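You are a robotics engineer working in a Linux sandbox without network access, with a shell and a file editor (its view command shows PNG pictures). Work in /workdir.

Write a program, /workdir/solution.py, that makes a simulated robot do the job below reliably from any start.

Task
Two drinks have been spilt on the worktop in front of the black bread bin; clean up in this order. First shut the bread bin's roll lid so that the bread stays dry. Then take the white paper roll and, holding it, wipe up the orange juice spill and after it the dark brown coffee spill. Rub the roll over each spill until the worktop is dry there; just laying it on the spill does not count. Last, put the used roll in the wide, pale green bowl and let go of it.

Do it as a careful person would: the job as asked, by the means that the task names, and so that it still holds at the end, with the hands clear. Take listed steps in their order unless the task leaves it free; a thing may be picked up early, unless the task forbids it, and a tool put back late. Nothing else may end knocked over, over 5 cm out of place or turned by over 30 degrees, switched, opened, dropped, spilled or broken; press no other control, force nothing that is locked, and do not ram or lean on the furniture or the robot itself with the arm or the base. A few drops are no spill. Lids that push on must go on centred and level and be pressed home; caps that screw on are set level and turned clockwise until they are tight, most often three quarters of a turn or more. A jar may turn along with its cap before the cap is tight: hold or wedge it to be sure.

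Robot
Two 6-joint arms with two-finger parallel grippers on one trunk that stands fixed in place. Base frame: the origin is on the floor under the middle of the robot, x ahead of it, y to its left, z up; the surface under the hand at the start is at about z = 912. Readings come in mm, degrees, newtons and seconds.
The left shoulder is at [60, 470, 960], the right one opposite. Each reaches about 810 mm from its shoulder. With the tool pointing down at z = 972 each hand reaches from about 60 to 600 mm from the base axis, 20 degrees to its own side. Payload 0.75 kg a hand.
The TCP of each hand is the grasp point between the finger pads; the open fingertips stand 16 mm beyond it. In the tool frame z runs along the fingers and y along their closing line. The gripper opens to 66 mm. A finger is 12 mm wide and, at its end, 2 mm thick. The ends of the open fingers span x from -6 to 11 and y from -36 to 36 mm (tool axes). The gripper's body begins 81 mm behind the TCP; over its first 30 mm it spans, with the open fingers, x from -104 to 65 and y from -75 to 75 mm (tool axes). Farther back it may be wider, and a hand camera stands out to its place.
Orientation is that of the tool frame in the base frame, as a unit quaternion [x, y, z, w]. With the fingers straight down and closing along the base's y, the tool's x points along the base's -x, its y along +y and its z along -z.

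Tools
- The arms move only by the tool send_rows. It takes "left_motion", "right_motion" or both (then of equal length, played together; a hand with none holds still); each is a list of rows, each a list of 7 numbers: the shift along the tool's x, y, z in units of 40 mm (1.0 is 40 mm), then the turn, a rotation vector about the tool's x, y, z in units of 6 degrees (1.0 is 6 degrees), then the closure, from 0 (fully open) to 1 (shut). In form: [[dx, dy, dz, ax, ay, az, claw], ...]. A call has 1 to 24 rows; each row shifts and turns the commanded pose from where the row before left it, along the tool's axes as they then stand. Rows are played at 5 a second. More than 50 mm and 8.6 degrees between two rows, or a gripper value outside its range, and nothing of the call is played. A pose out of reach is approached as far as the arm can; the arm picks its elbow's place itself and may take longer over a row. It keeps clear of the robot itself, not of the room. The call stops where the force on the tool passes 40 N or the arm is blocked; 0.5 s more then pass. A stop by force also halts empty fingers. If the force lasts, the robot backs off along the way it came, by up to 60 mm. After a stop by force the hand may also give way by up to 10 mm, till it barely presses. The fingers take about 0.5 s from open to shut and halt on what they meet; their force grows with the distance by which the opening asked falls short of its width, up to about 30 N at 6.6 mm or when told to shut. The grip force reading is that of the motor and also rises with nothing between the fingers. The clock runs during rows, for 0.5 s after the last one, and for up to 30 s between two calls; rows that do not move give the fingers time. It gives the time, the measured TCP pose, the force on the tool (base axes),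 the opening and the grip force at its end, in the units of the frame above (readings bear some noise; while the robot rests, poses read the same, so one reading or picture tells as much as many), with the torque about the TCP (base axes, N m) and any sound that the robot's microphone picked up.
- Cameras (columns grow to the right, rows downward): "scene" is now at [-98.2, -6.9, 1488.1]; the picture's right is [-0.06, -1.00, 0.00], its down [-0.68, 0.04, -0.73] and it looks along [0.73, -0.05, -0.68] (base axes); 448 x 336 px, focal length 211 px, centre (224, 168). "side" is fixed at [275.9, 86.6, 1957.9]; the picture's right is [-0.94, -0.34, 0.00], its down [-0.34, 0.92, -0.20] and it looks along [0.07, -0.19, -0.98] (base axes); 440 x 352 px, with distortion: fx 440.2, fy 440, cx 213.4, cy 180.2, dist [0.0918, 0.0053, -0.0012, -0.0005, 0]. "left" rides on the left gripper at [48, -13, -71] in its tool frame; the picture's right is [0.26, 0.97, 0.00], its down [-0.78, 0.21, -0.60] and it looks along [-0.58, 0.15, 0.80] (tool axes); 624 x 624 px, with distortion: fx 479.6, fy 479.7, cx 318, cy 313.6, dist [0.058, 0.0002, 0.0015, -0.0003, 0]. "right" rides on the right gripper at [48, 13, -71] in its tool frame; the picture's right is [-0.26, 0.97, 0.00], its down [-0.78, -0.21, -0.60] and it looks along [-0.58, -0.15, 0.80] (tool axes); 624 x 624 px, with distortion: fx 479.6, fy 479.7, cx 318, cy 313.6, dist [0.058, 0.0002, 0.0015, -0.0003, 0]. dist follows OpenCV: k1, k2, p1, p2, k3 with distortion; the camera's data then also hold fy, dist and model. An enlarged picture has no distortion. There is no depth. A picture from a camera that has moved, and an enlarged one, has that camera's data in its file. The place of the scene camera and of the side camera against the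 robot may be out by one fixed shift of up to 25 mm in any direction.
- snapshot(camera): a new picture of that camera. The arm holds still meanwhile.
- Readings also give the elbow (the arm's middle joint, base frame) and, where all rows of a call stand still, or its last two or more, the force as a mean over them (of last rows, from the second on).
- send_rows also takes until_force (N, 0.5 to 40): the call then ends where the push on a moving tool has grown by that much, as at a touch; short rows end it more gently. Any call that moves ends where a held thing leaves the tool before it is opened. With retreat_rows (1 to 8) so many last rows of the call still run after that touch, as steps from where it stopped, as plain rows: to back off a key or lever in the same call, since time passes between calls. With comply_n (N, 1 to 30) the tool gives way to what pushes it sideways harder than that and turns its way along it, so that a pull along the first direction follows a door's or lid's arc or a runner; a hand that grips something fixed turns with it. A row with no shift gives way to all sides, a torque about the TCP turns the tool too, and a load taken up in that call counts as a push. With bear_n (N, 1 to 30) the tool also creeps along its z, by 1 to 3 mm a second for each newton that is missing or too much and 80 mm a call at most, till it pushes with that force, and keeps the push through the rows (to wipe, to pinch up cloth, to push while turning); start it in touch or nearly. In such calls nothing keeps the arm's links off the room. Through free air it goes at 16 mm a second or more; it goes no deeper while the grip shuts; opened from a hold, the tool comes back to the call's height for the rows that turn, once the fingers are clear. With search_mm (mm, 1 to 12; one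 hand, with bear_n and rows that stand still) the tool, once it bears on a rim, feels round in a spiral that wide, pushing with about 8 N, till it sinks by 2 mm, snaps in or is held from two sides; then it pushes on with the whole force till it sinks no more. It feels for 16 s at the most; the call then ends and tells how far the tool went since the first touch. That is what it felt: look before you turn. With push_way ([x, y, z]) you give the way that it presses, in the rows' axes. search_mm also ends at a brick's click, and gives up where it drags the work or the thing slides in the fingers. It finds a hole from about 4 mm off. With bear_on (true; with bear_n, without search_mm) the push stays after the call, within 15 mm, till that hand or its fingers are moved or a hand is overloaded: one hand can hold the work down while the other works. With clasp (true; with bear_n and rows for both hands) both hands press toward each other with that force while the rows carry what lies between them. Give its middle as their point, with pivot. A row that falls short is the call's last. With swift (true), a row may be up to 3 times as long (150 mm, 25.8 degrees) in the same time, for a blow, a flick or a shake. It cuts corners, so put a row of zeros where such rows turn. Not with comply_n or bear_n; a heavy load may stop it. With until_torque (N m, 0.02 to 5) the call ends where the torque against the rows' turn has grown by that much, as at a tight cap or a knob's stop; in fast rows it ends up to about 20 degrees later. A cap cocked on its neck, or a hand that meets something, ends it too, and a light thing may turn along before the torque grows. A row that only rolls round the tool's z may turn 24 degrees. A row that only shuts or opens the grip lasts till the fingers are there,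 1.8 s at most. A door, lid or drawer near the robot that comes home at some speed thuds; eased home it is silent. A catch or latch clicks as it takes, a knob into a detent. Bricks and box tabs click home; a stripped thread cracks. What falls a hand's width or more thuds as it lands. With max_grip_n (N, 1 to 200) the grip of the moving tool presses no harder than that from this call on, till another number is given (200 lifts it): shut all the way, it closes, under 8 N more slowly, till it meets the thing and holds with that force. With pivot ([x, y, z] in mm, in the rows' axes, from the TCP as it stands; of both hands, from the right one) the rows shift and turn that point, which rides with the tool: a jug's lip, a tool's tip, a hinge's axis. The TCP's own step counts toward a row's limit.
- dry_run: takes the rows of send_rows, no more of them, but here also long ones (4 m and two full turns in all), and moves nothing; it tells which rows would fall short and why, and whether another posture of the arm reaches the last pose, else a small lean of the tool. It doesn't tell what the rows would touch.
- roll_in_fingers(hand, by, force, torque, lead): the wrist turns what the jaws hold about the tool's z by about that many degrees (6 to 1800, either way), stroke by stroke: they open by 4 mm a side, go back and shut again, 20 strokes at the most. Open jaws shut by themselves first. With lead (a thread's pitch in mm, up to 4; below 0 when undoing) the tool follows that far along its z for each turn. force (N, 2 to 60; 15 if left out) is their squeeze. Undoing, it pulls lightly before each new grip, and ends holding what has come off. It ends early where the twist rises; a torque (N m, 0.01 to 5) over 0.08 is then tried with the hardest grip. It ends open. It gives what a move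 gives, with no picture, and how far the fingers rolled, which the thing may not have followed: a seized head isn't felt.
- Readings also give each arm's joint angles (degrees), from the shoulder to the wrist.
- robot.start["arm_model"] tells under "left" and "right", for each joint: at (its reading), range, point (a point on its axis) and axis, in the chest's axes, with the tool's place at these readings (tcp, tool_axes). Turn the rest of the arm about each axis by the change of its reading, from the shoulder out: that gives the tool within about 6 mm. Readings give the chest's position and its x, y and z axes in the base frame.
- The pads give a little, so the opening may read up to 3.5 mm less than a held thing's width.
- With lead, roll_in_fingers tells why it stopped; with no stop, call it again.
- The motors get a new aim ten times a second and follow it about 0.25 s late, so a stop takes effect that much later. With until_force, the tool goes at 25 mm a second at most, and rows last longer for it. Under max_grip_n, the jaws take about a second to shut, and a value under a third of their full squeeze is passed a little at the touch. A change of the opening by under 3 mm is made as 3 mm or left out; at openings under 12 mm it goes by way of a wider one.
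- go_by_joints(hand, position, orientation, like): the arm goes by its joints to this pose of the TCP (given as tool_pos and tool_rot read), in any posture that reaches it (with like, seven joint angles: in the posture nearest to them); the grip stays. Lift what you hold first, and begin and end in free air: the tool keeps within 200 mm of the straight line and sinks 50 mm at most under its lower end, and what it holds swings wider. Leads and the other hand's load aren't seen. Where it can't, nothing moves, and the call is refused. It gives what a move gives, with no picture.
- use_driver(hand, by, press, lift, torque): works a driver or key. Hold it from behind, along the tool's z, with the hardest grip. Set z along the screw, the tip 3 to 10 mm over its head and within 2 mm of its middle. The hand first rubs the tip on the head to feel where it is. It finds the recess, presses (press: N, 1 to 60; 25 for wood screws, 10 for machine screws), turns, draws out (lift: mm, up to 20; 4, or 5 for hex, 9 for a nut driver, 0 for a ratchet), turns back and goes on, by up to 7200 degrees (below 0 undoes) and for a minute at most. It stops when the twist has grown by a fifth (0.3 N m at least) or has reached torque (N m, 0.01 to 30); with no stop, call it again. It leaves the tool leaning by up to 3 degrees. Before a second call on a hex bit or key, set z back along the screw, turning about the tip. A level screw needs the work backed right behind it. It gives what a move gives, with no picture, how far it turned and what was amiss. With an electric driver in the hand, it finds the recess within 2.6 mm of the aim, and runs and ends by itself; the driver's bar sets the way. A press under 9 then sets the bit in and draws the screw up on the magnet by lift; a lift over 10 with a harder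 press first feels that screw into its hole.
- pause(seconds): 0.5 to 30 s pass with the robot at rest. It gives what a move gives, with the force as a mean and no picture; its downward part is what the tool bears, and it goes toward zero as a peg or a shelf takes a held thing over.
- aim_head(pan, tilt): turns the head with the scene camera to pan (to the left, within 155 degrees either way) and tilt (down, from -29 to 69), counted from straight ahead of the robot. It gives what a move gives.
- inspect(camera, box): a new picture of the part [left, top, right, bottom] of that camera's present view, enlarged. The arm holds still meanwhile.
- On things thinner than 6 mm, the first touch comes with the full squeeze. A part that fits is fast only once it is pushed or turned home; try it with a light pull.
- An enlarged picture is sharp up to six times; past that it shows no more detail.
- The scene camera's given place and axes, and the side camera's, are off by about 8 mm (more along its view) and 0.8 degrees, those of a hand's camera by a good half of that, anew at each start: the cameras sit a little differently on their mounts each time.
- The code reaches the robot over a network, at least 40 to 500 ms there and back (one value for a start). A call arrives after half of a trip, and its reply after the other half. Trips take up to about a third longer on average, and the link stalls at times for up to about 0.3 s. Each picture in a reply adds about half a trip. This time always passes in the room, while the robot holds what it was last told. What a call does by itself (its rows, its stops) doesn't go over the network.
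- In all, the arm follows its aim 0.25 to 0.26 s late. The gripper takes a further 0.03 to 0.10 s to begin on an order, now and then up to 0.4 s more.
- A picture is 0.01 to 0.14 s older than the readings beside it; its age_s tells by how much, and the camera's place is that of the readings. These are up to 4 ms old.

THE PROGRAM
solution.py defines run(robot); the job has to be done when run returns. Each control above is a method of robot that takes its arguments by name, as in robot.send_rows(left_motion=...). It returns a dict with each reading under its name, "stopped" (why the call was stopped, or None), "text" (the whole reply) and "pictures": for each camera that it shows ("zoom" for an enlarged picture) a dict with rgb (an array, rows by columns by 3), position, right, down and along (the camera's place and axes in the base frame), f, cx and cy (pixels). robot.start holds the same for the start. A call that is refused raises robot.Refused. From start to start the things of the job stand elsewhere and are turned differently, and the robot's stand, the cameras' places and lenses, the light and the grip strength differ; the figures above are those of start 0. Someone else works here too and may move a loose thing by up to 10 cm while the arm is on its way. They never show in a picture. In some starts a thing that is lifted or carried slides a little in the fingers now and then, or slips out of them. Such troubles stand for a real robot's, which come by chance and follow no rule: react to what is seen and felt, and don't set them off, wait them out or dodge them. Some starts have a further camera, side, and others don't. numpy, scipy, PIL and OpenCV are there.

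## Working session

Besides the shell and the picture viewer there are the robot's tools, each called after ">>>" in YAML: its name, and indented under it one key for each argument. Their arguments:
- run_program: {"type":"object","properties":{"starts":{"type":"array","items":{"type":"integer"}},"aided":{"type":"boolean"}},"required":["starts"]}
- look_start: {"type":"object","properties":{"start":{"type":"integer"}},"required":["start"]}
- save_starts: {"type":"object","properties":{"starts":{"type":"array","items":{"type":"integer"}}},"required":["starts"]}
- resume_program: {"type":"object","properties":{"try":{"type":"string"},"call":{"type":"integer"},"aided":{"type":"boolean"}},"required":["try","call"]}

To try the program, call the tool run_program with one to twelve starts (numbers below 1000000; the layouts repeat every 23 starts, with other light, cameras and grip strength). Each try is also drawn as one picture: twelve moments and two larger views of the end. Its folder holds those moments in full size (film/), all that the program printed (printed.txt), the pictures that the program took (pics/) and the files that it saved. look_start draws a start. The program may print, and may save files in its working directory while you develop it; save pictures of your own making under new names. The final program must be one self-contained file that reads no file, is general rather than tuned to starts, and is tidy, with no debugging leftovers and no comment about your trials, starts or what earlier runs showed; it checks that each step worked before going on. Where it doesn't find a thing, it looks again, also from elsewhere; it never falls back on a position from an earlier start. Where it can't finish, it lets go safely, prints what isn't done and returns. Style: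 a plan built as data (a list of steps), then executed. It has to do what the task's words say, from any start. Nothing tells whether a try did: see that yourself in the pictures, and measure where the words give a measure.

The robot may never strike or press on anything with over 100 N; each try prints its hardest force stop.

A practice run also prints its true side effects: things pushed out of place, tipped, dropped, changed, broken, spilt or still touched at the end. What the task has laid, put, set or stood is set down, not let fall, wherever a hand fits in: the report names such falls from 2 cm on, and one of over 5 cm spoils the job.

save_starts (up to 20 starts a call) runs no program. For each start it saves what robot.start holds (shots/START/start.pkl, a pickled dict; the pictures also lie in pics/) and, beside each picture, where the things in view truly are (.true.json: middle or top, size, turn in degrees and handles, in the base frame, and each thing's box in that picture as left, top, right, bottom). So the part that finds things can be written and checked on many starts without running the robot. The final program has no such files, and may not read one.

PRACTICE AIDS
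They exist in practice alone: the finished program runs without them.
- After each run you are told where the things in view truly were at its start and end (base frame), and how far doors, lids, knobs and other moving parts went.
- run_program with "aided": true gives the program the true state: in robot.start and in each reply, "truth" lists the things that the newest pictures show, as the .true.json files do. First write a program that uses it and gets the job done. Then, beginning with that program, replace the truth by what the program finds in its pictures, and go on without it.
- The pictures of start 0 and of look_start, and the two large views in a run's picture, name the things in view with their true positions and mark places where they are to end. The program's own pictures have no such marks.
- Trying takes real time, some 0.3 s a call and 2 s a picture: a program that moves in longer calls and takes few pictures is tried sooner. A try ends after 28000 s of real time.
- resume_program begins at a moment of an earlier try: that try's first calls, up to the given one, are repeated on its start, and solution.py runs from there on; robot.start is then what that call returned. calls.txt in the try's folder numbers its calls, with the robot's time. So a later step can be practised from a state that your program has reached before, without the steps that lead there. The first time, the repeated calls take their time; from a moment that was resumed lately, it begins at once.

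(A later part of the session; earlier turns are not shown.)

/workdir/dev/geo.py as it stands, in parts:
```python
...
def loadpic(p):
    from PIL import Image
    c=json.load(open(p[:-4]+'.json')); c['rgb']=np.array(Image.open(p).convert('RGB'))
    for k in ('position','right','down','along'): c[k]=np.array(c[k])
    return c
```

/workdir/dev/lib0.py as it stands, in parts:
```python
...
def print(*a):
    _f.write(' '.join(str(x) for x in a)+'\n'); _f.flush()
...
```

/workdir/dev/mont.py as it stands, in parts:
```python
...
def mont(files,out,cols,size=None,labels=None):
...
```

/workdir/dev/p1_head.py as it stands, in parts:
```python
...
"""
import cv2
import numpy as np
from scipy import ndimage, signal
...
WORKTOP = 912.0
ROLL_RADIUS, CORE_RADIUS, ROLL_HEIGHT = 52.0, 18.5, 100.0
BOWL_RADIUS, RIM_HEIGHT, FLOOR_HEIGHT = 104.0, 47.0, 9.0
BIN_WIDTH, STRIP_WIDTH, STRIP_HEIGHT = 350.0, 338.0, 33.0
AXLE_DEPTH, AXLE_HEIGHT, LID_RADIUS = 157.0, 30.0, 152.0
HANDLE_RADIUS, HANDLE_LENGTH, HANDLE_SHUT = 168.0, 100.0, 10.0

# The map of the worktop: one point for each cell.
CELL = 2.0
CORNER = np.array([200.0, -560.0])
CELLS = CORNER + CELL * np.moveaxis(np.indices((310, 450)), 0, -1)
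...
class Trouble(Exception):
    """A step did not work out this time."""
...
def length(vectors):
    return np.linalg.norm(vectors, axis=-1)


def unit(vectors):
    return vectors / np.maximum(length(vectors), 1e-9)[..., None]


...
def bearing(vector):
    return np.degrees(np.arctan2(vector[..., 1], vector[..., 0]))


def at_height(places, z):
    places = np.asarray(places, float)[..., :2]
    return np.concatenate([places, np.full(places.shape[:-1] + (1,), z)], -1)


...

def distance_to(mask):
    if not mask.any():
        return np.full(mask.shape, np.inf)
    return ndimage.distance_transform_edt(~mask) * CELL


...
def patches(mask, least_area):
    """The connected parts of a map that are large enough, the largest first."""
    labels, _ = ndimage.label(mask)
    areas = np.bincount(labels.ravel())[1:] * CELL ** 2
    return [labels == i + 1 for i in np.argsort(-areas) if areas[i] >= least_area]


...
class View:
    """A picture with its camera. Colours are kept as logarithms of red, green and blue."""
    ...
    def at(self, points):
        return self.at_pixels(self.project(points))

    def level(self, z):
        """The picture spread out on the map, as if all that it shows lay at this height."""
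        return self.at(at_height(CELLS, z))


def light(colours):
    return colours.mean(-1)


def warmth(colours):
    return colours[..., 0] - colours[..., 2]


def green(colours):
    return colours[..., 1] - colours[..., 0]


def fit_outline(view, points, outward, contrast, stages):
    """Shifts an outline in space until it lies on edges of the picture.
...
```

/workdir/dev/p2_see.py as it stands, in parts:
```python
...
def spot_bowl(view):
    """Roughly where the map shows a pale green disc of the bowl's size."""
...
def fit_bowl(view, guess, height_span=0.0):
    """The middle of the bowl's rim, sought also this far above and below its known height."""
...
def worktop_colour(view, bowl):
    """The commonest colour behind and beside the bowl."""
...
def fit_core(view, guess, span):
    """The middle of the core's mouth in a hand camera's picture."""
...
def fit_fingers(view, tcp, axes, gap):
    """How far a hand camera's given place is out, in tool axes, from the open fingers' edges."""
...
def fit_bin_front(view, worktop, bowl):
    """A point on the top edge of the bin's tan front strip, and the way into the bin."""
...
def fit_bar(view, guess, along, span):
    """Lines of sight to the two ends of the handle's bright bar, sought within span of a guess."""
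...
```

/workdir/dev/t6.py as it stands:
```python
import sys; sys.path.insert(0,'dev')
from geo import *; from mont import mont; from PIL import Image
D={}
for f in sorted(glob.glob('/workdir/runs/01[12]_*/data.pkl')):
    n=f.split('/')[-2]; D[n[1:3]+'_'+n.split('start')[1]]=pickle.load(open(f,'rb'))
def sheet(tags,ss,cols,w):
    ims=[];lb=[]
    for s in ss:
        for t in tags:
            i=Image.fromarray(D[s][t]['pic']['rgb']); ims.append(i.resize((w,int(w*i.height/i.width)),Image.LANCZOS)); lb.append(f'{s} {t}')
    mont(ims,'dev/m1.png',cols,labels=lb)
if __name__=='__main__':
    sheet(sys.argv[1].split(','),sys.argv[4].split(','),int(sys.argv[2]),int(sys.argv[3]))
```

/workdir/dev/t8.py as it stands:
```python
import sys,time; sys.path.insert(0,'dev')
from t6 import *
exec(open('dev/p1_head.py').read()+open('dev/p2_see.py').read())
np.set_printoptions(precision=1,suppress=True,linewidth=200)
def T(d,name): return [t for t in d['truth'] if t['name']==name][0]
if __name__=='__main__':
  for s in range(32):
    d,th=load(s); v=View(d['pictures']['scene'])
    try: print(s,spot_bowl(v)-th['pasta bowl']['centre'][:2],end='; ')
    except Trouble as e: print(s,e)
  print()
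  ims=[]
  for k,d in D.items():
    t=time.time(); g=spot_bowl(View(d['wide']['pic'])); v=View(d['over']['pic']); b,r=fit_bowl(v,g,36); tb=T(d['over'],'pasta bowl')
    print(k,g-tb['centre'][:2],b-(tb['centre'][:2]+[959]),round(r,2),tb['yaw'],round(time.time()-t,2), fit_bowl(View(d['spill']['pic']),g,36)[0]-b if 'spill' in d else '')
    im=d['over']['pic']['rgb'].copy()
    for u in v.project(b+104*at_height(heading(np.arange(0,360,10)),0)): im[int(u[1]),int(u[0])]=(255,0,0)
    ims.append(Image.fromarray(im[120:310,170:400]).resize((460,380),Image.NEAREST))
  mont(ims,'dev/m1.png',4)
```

```bash
cd /workdir; sed -i 's/= 104.0, 47.0, 9.0/= 103.0, 47.0, 9.0/; s/^AXLE_DEPTH, AXLE_HEIGHT, LID_RADIUS = 157.0/AXLE_DEPTH, AXLE_HEIGHT, LID_RADIUS = 153.0/' dev/p1_head.py; cat > dev/t10.py <<'E'
from t8 import *
import t8; t8.FINGERTIP=16.
ims=[]
for k,d in D.items():
    out=[k]; best=(None,0)
    for tag in ('start','sr','h130','h110','r120','r50'):
        if tag not in d: continue
        e=d[tag]; s,r=fit_fingers(View(e['pic']),e['p'],e['R'],e['gap']); out+=[tag,s,'%.2f'%r]
        if r>best[1]: best=(s,r)
    print(*out); out=['     ']
    lid=T(d['bin'],'bread bin roll'); h=np.array(lid['handles'][0]); rng=np.random.default_rng(1)
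    for tag in ('h130','h110','h60','h35'):
        if tag not in d: continue
        e=d[tag]; v=View(e['pic'],e['R']@best[0])
        try:
            ends=fit_bar(v,h+[15,-15,8],np.array([0,1.,0]),30); t=np.linalg.lstsq(np.c_[-ends[0],ends[1]],[0,100,0],rcond=None)[0]; P=v.eye+ends*t[:,None]
            out+=[tag,P.mean(0)-h]
        except Trouble as x: out+=[tag,x]
    for tag in ('r120','r50'):
        if tag not in d: continue
        e=d[tag]; v=View(e['pic'],e['R']@best[0]); c=np.array(T(e,'toilet roll')['centre'])+[0,0,50]
        t0=time.time()
        try: out+=[tag,fit_core(v,c+[13,-15,3],36)-c]
        except Trouble as x: out+=[tag,x]
    print(*out,round(time.time()-t0,2) )
E
python3 dev/t10.py 2>&1 | sed 's/  */ /g'
```

```text
11_15 start [-5.5 -6.2 5.5] 0.84 h130 [-4.6 -6.5 4.7] 0.59 r120 [-7.9 -4.6 12.6] 0.54 r50 [-4. -6.9 5.2] 0.64
 h130 [-1. -4. 7.4] h35 [12.5 -6.7 6.5] r120 [-0.5 5.5 5. ] r50 [2.5 1.5 4.5] 0.14
11_16 start [ 0. 1.2 -3.5] 0.67 h130 [ 8.3 10.4 8.4] 0.36 r120 [12.5 6.6 0.4] 0.46 r50 [-0.2 -0.2 -5. ] 0.49
 h130 [-14.1 3.9 15.1] h35 [4.2 1.4 9.8] r120 [-1. 4.5 5. ] r50 [-2.5 3. 4.5] 0.13
11_18 start [-0.7 -3.5 -2.2] 0.72 h130 [-4.4 -1.8 5. ] 0.47 r120 [ 0.1 -4.8 -2.2] 0.64 r50 [-0.6 -4.4 -2. ] 0.73
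 h130 [-2.3 2.4 11.4] h35 [13. -1. 5.9] r120 [0. 6. 2.5] r50 [-0.5 1.5 3.5] 0.13
11_33 start [-2.5 -1.3 -6.3] 0.62 h130 [11.1 13. 2.7] 0.25 r120 [ 0.2 -0.7 -7.1] 0.59 r50 [-0.2 -0.7 -7.2] 0.64
 h130 [-11.4 -3.4 7.6] h35 [10.6 -5.7 1.1] r120 [ 3. 11. -15.] r50 [-2.5 0. 0. ] 0.13
11_35 start [-2.5 -2. -3.2] 0.75 h130 [4.5 8.4 2.3] 0.29 r120 [-0.3 -2. -4.3] 0.64 r50 [-0.7 -1.9 -4. ] 0.73
 h130 [-2.4 12.9 14.8] h35 [29.8 13.3 4.2] r120 [ 8.5 10. 3. ] r50 [-5. 10.5 10. ] 0.14
11_4 start [-3.3 1.5 4.7] 0.69 h130 [ 3.5 11.8 10.2] 0.32 r120 [-2.5 -0. 4.8] 0.69 r50 [-2.8 0.3 5.6] 0.74
 h130 [-0.2 6.5 8.9] h35 [20.5 4.4 0.9] r120 [ 4.5 3. -0.5] r50 [ 1. 3. -0.5] 0.13
11_7 start [-2.7 1. -6.5] 0.55 h130 [ 3.5 12.5 -9.7] 0.29 r120 [ 4.7 5.2 -11.5] 0.49 r50 [-1.4 0.9 -2.4] 0.62
 h130 [-2.4 -5.7 -1.2] h35 [ 25. -11.2 -8.8] r120 [ 0. -7. -6.] r50 [ 2. -6. -5.] 0.14
11_8 start [ 2.3 3. -7.5] 0.63 h130 [ 3.3 3.4 -9.5] 0.35 r120 [ 0.3 0.8 -2.6] 0.56 r50 [ 3.5 4.4 -8.8] 0.64
 h130 [0.3 2.9 0.1] h35 [-1.2 6. 2.5] r120 [10.5 -0.5 -5. ] r50 [ 6. -0.5 -1. ] 0.14
12_16 start [ 0. 1.2 -3.5] 0.67 sr [ 0.3 -0.3 -3.1] 0.64 h110 [ 1.5 0.6 -3.8] 0.51
 h110 [-4.6 3.8 12.8] h60 the lid's handle is not clear 0.76
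12_18 start [-0.7 -3.5 -2.2] 0.72 sr [-0.5 -4.7 -1.7] 0.73 h110 [ 0.7 -3.8 -1.2] 0.60
 h110 [-3.2 1.5 9.6] h60 [-1.1 -0.4 10.3] 1.32
12_2 start [-5.2 -3.3 -7.5] 0.65 sr [-3.5 -3. -7.7] 0.64 h110 [-3.1 -3.2 -7.3] 0.51
 h110 [-5.8 5. 17.9] h60 [-8.7 5. 17.8] 1.86
12_4 start [-3.3 1.5 4.7] 0.69 sr [-5.4 -2.9 9.8] 0.57 h110 [-2.3 0.9 5.2] 0.65
 h110 [-3.6 8.2 10.4] h60 [-10.8 9.4 10.6] 2.44
```

```bash
cd /workdir; cat > dev/t11.py <<'E'
from t8 import *
import matplotlib; from matplotlib import cm
ims=[];lb=[]
def show(pic,name,bowl):
    v=View(pic); w=worktop_colour(v,bowl); c=v.level(WORKTOP)-w
    i0=int((bowl[0]+20-200)/2); j0=int((bowl[1]-230+560)/2)
    cut=lambda a:a[i0:i0+140,j0:j0+200][::-1,::-1]
    a=np.nan_to_num(cut(warmth(c)),nan=-1)
    ims.append(Image.fromarray((matplotlib.colormaps['nipy_spectral']((a+.1)/.4)[...,:3]*255).astype(np.uint8)).resize((400,280),Image.NEAREST)); lb.append(name)
for n in ('008_start1/pics/065_zoom','008_start1/pics/074_zoom','008_start1/pics/084_zoom','008_start1/pics/088_zoom','008_start1/pics/091_zoom','009_start1/pics/097_zoom','009_start1/pics/114_zoom','008_start1/pics/066_left','008_start1/pics/085_left','008_start1/pics/089_left'):
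    show(loadpic('runs/'+n+'.png'),n[-8:],np.array([390.,-170]))
for k,t in (('12_18','spill'),('12_18','sr'),('12_16','spill'),('12_16','sr'),('12_2','sl'),('11_8','over')):
    show(D[k][t]['pic'],k+t,np.array(T(D[k]['over'],'pasta bowl')['centre'][:2]))
mont(ims,'dev/m1.png',4,labels=lb)
E
python3 dev/t11.py
```

```text
Traceback (most recent call last):
  File "/workdir/dev/t11.py", line 2, in <module>
    import matplotlib; from matplotlib import cm
    ^^^^^^^^^^^^^^^^^
ModuleNotFoundError: No module named 'matplotlib'
```

View /workdir/dev/m1.png

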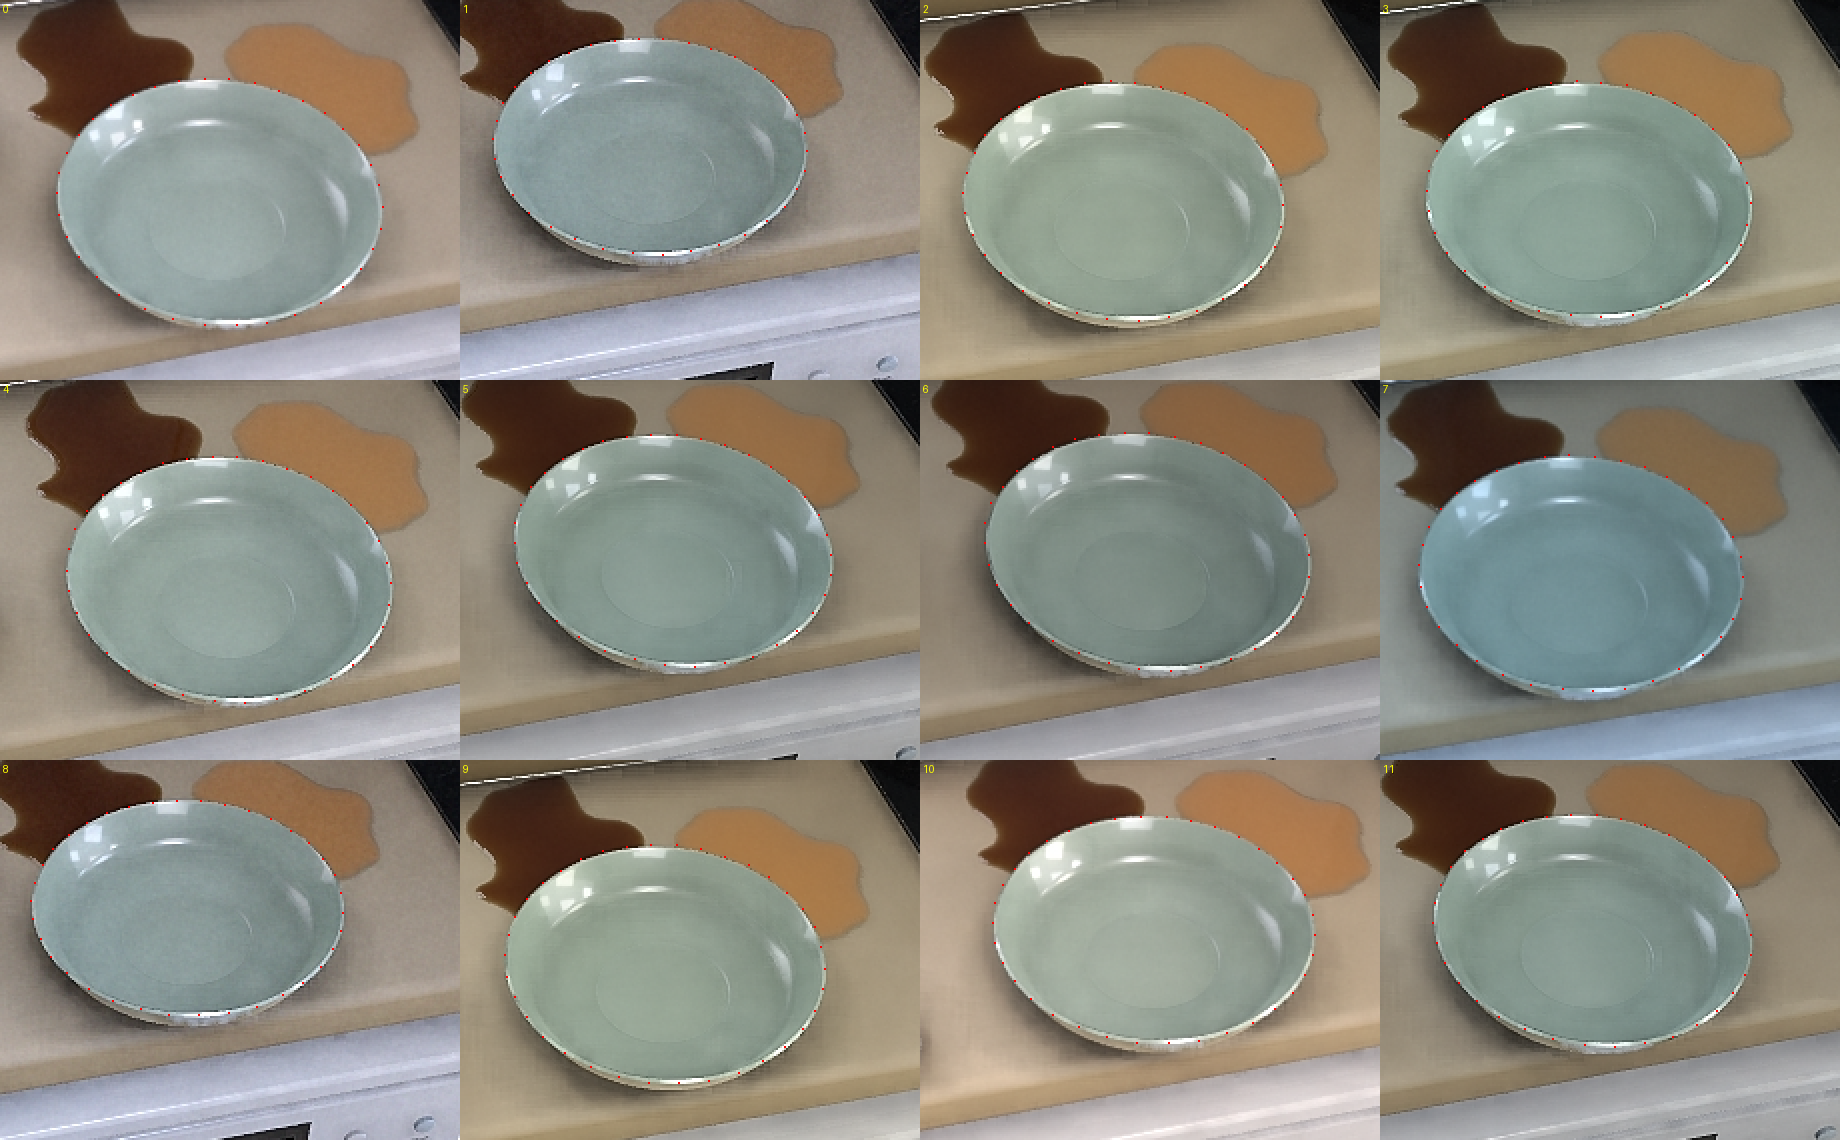

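```bash
cd /workdir; sed -i '/^import matplotlib/d; s/(matplotlib.colormaps\[.nipy_spectral.\]((a+.1)\/.4)\[...,:3\]\*255).astype(np.uint8)/cv2.applyColorMap((np.clip((a+.1)\/.4,0,1)*255).astype(np.uint8),cv2.COLORMAP_TURBO)[...,::-1].copy()/' dev/t11.py; rm dev/m1.png; python3 dev/t11.py
```

```text
(no output)
```

View /workdir/dev/m1.png

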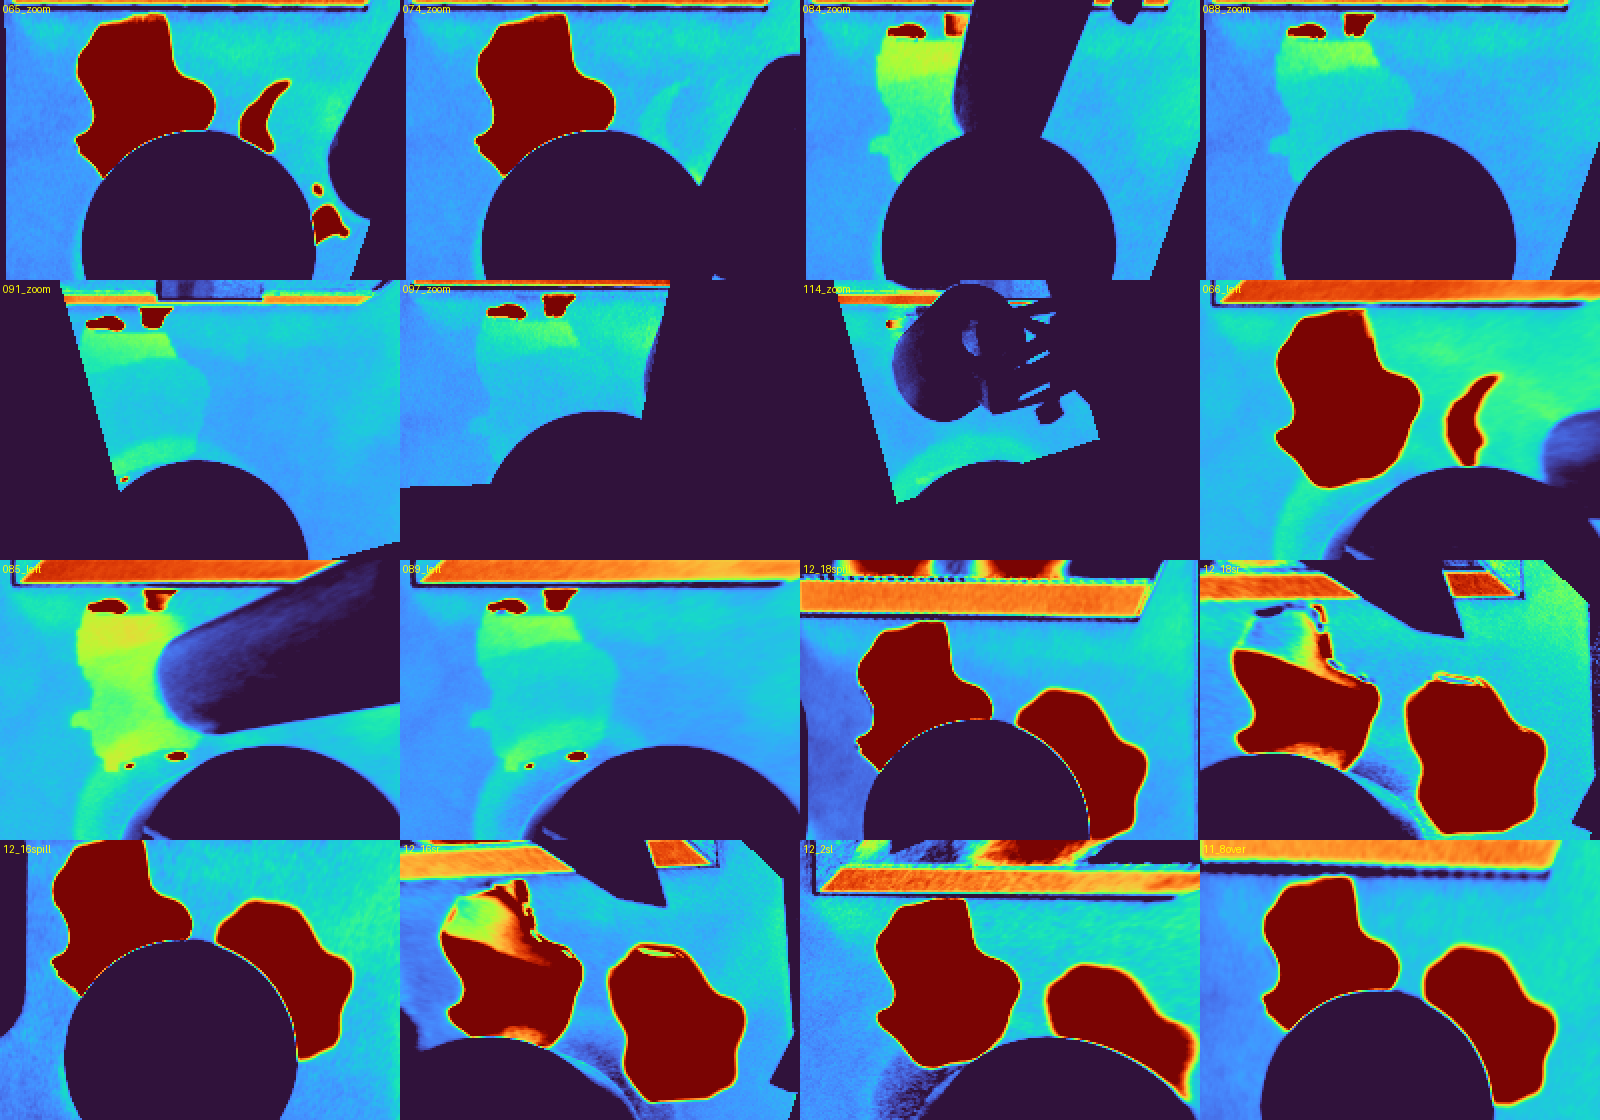

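```bash
cd /workdir; python3 - <<'E'
s=open('dev/p1_head.py').read()
s=s.replace('''BIN_WIDTH, STRIP_WIDTH, STRIP_HEIGHT = 350.0, 338.0, 33.0
AXLE_DEPTH, AXLE_HEIGHT, LID_RADIUS = 153.0, 30.0, 152.0
HANDLE_RADIUS, HANDLE_LENGTH, HANDLE_SHUT = 168.0, 100.0, 10.0
''','''BIN_WIDTH, STRIP_HEIGHT, PLINTH = 350.0, 33.0, 4.0      # the plinth juts out under the strip
AXLE_DEPTH, AXLE_HEIGHT, LID_RADIUS = 153.0, 30.0, 152.0
HANDLE_RADIUS, HANDLE_LENGTH = 169.0, 100.0
HANDLE_SHUT = 10.0                                      # its angle over the axle, lid shut

# The robot.
FINGERTIP, OPENING = 16.0, 66.0
WRIST, REACH = 200.0, 603.0                             # TCP to wrist, wrist to shoulder

# How the roll is held and used. One finger goes into its core, the other outside its wall.
HOLD_TILT, HOLD_DEPTH, HOLD_ASIDE = 35.0, 23.0, 33.0
CARRY_HEIGHT, RUB_FORCE = 30.0, 3.0
RIM_GAP = 6.0                                           # kept from the bowl while rubbing
MOST_NUDGE = 30.0                                       # for what overhangs a spill
''')
open('dev/p1_head.py','w').write(s)
s=open('dev/p1_head.py').read()
s=s.replace('''def distance_to(mask):''','''def along_path(points, count):
    """So many evenly spaced points on a path, from its first point to its last."""
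    way = np.concatenate([[0], np.cumsum(length(np.diff(points, axis=0)))])
    return np.stack([np.interp(np.linspace(0, way[-1], count), way, c) for c in points.T], -1)


def path_length(points):
    return length(np.diff(points, axis=0)).sum()


def cell_of(places):
    index = np.round((places - CORNER) / CELL).astype(int)
    return tuple(np.moveaxis(np.clip(index, 0, np.array(CELLS.shape[:2]) - 1), -1, 0))


def nearest_in(mask, places):
    """For each place, the nearest cell of the mask."""
    if not mask.any():
        raise Trouble("there is no room for the roll")
    index = ndimage.distance_transform_edt(~mask, return_distances=False, return_indices=True)
    return CELLS[tuple(index)][cell_of(places)]


def distance_to(mask):''')
s=s.replace('''        return self.at(at_height(CELLS, z))
''','''        return self.at(at_height(CELLS, z))

    def behind(self, place, radius, heights):
        """The cells that a round thing hides, if it is that wide at those heights."""
        shares = np.asarray(heights, float) / (self.eye[2] - WORKTOP)
        sights = [CELLS + share * (self.eye[:2] - CELLS) for share in shares]
        return np.any([length(sight - place) < radius for sight in sights], axis=0)

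    def moved(self, about, turn, shift):
        """This view for a camera that saw the map turned and shifted like that."""
        back = Rotation.from_euler("z", -turn, degrees=True)
        view = copy.copy(self)
        view.eye, view.axes = about + back.apply(self.eye - about - shift), back.apply(self.axes)
        return view
''').replace('import cv2\n','import copy\n\nimport cv2\n')
open('dev/p1_head.py','w').write(s)
E
cat >> dev/p2_see.py <<'E'


def find_spills(view, worktop, open_top):
    """The cells of the orange juice and of the dark coffee."""
    colours = np.nan_to_num(view.level(WORKTOP) - worktop)
    spills = {}
    for name, shade in (("juice", light(colours) > -0.55), ("coffee", light(colours) <= -0.55)):
        core = ndimage.binary_opening((warmth(colours) > 0.33) & shade & open_top, iterations=3)
        found = patches(core, 1000)
        if not found:
            raise Trouble(f"the {name} is not in sight")
        spills[name] = ndimage.binary_fill_holes((distance_to(found[0]) < 9) & (warmth(colours) > 0.2) & open_top)
    return spills


def align_with_map(view, wet, dry):
    """Where a hand camera sees the spills' outline: the turn and shift for View.moved."""
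    slope = np.stack(np.gradient(ndimage.gaussian_filter(wet.astype(float), 2)), -1)
    rim = wet & ~ndimage.binary_erosion(wet) & (distance_to(dry) < 8)
    if rim.sum() < 40:
        raise Trouble("too little of the spill's outline is seen")
    outward = at_height(-unit(slope[rim][::3]), 0)
    points = at_height(CELLS[rim][::3], WORKTOP) + CELL / 2 * outward
    about = points.mean(0)

    def contrast(inside, outside):
        return np.tanh((warmth(inside - outside) - 0.4 * light(inside - outside)) / 0.5)

    rough, _ = fit_outline(view, points, outward, contrast, [((66, 66, 24), 4, 9)])
    fits = []
    for turn in np.arange(-8, 8.1, 1):
        shift, rating = fit_outline(view.moved(about, turn, rough), points, outward, contrast,
                                    [((9, 9, 15), 3, 5), ((2, 2, 2), 1, 3)])
        fits.append((rating, turn, rough + Rotation.from_euler("z", turn, degrees=True).apply(shift)))
    rating, turn, shift = max(fits, key=lambda fit: fit[0])
    if rating < 0.25:
        raise Trouble("the hand camera does not show the spill")
    return about, turn, shift
E
cat > dev/t12.py <<'E'
from t8 import *
ims=[]
for k,d in D.items():
    if 'sr' not in d: continue
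    g=spot_bowl(View(d['wide']['pic'])); b=fit_bowl(View(d['over']['pic']),g,36); tb=np.array(T(d['over'],'pasta bowl')['centre'][:2]+[959]); sh=tb-b; bowl=tb[:2]
    v=View(d['spill']['pic'],sh); w=worktop_colour(v,bowl); vo=View(d['over']['pic'],sh); f,n=fit_bin_front(vo,worktop_colour(vo,bowl),bowl)
    top=(CELLS-f)@n<-4
    S=find_spills(v,w,top); c=v.level(WORKTOP)-w; dry=(abs(warmth(c))<.1)&(abs(light(c)+.2)<.5)&top&~v.behind(bowl,106,[47])
    for tag,name,wet in (('sr','juice',S['juice']|S['coffee']),('sl','coffee',S['coffee'])):
        hv=View(d[tag]['pic']); t0=time.time()
        try: a=align_with_map(hv,wet,dry)
        except Trouble as e: print(k,tag,e); continue
        hv=hv.moved(*a); hc=hv.level(WORKTOP)-worktop_colour(hv,bowl); hw=(warmth(hc)>.22)&top
        p=[q for q in patches(hw,50) if (q&S[name]).any()]; hw=np.any(p,0)
        r=length(CELLS[hw]-bowl); print(k,tag,a[1],a[2],'nearest',r.min().round(1),bearing(CELLS[hw][r.argmin()]-bowl).round(),'area<109',(r<109).sum()*4,'of',hw.sum()*4,round(time.time()-t0,1))
        im=np.zeros(CELLS.shape[:2]+(3,),np.uint8); im[...,0]=wet*255; im[...,1]=hw*255; im[...,2]=(length(CELLS-bowl)<103)*200+(~top)*200
        i0=int((bowl[0]+0-200)/2); j0=int((bowl[1]-230+560)/2); ims.append(Image.fromarray(im[i0:i0+150,j0:j0+190][::-1,::-1]).resize((380,300),0))
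mont(ims,'dev/m1.png',4)
E
python3 dev/t12.py
```

```text
12_16 sr 2.0 [-7.9  0.   7. ] nearest 93.6 -53.0 area<109 672 of 14392 0.3
12_16 sl -8.0 [4.5 0.1 1. ] nearest 99.1 9.0 area<109 168 of 5932 0.1
12_18 sr 2.0 [-5.7 -5.1 16. ] nearest 86.8 -55.0 area<109 1092 of 13848 0.2
12_18 sl -2.0 [  3.3   4.  -20. ] nearest 81.8 12.0 area<109 1560 of 16072 0.1
12_2 sr -3.0 [ 9.6 -8.3 -4. ] nearest 103.8 -54.0 area<109 164 of 14632 0.3
12_2 sl 0.0 [-16. -15.  -7.] nearest 95.1 12.0 area<109 804 of 17676 0.1
12_4 sr -2.0 [ -8.    0.9 -21. ] nearest 101.0 -56.0 area<109 296 of 16192 0.2
12_4 sl -1.0 [ 22.8 -50.1 -30. ] nearest 88.8 14.0 area<109 1036 of 19264 0.1
```

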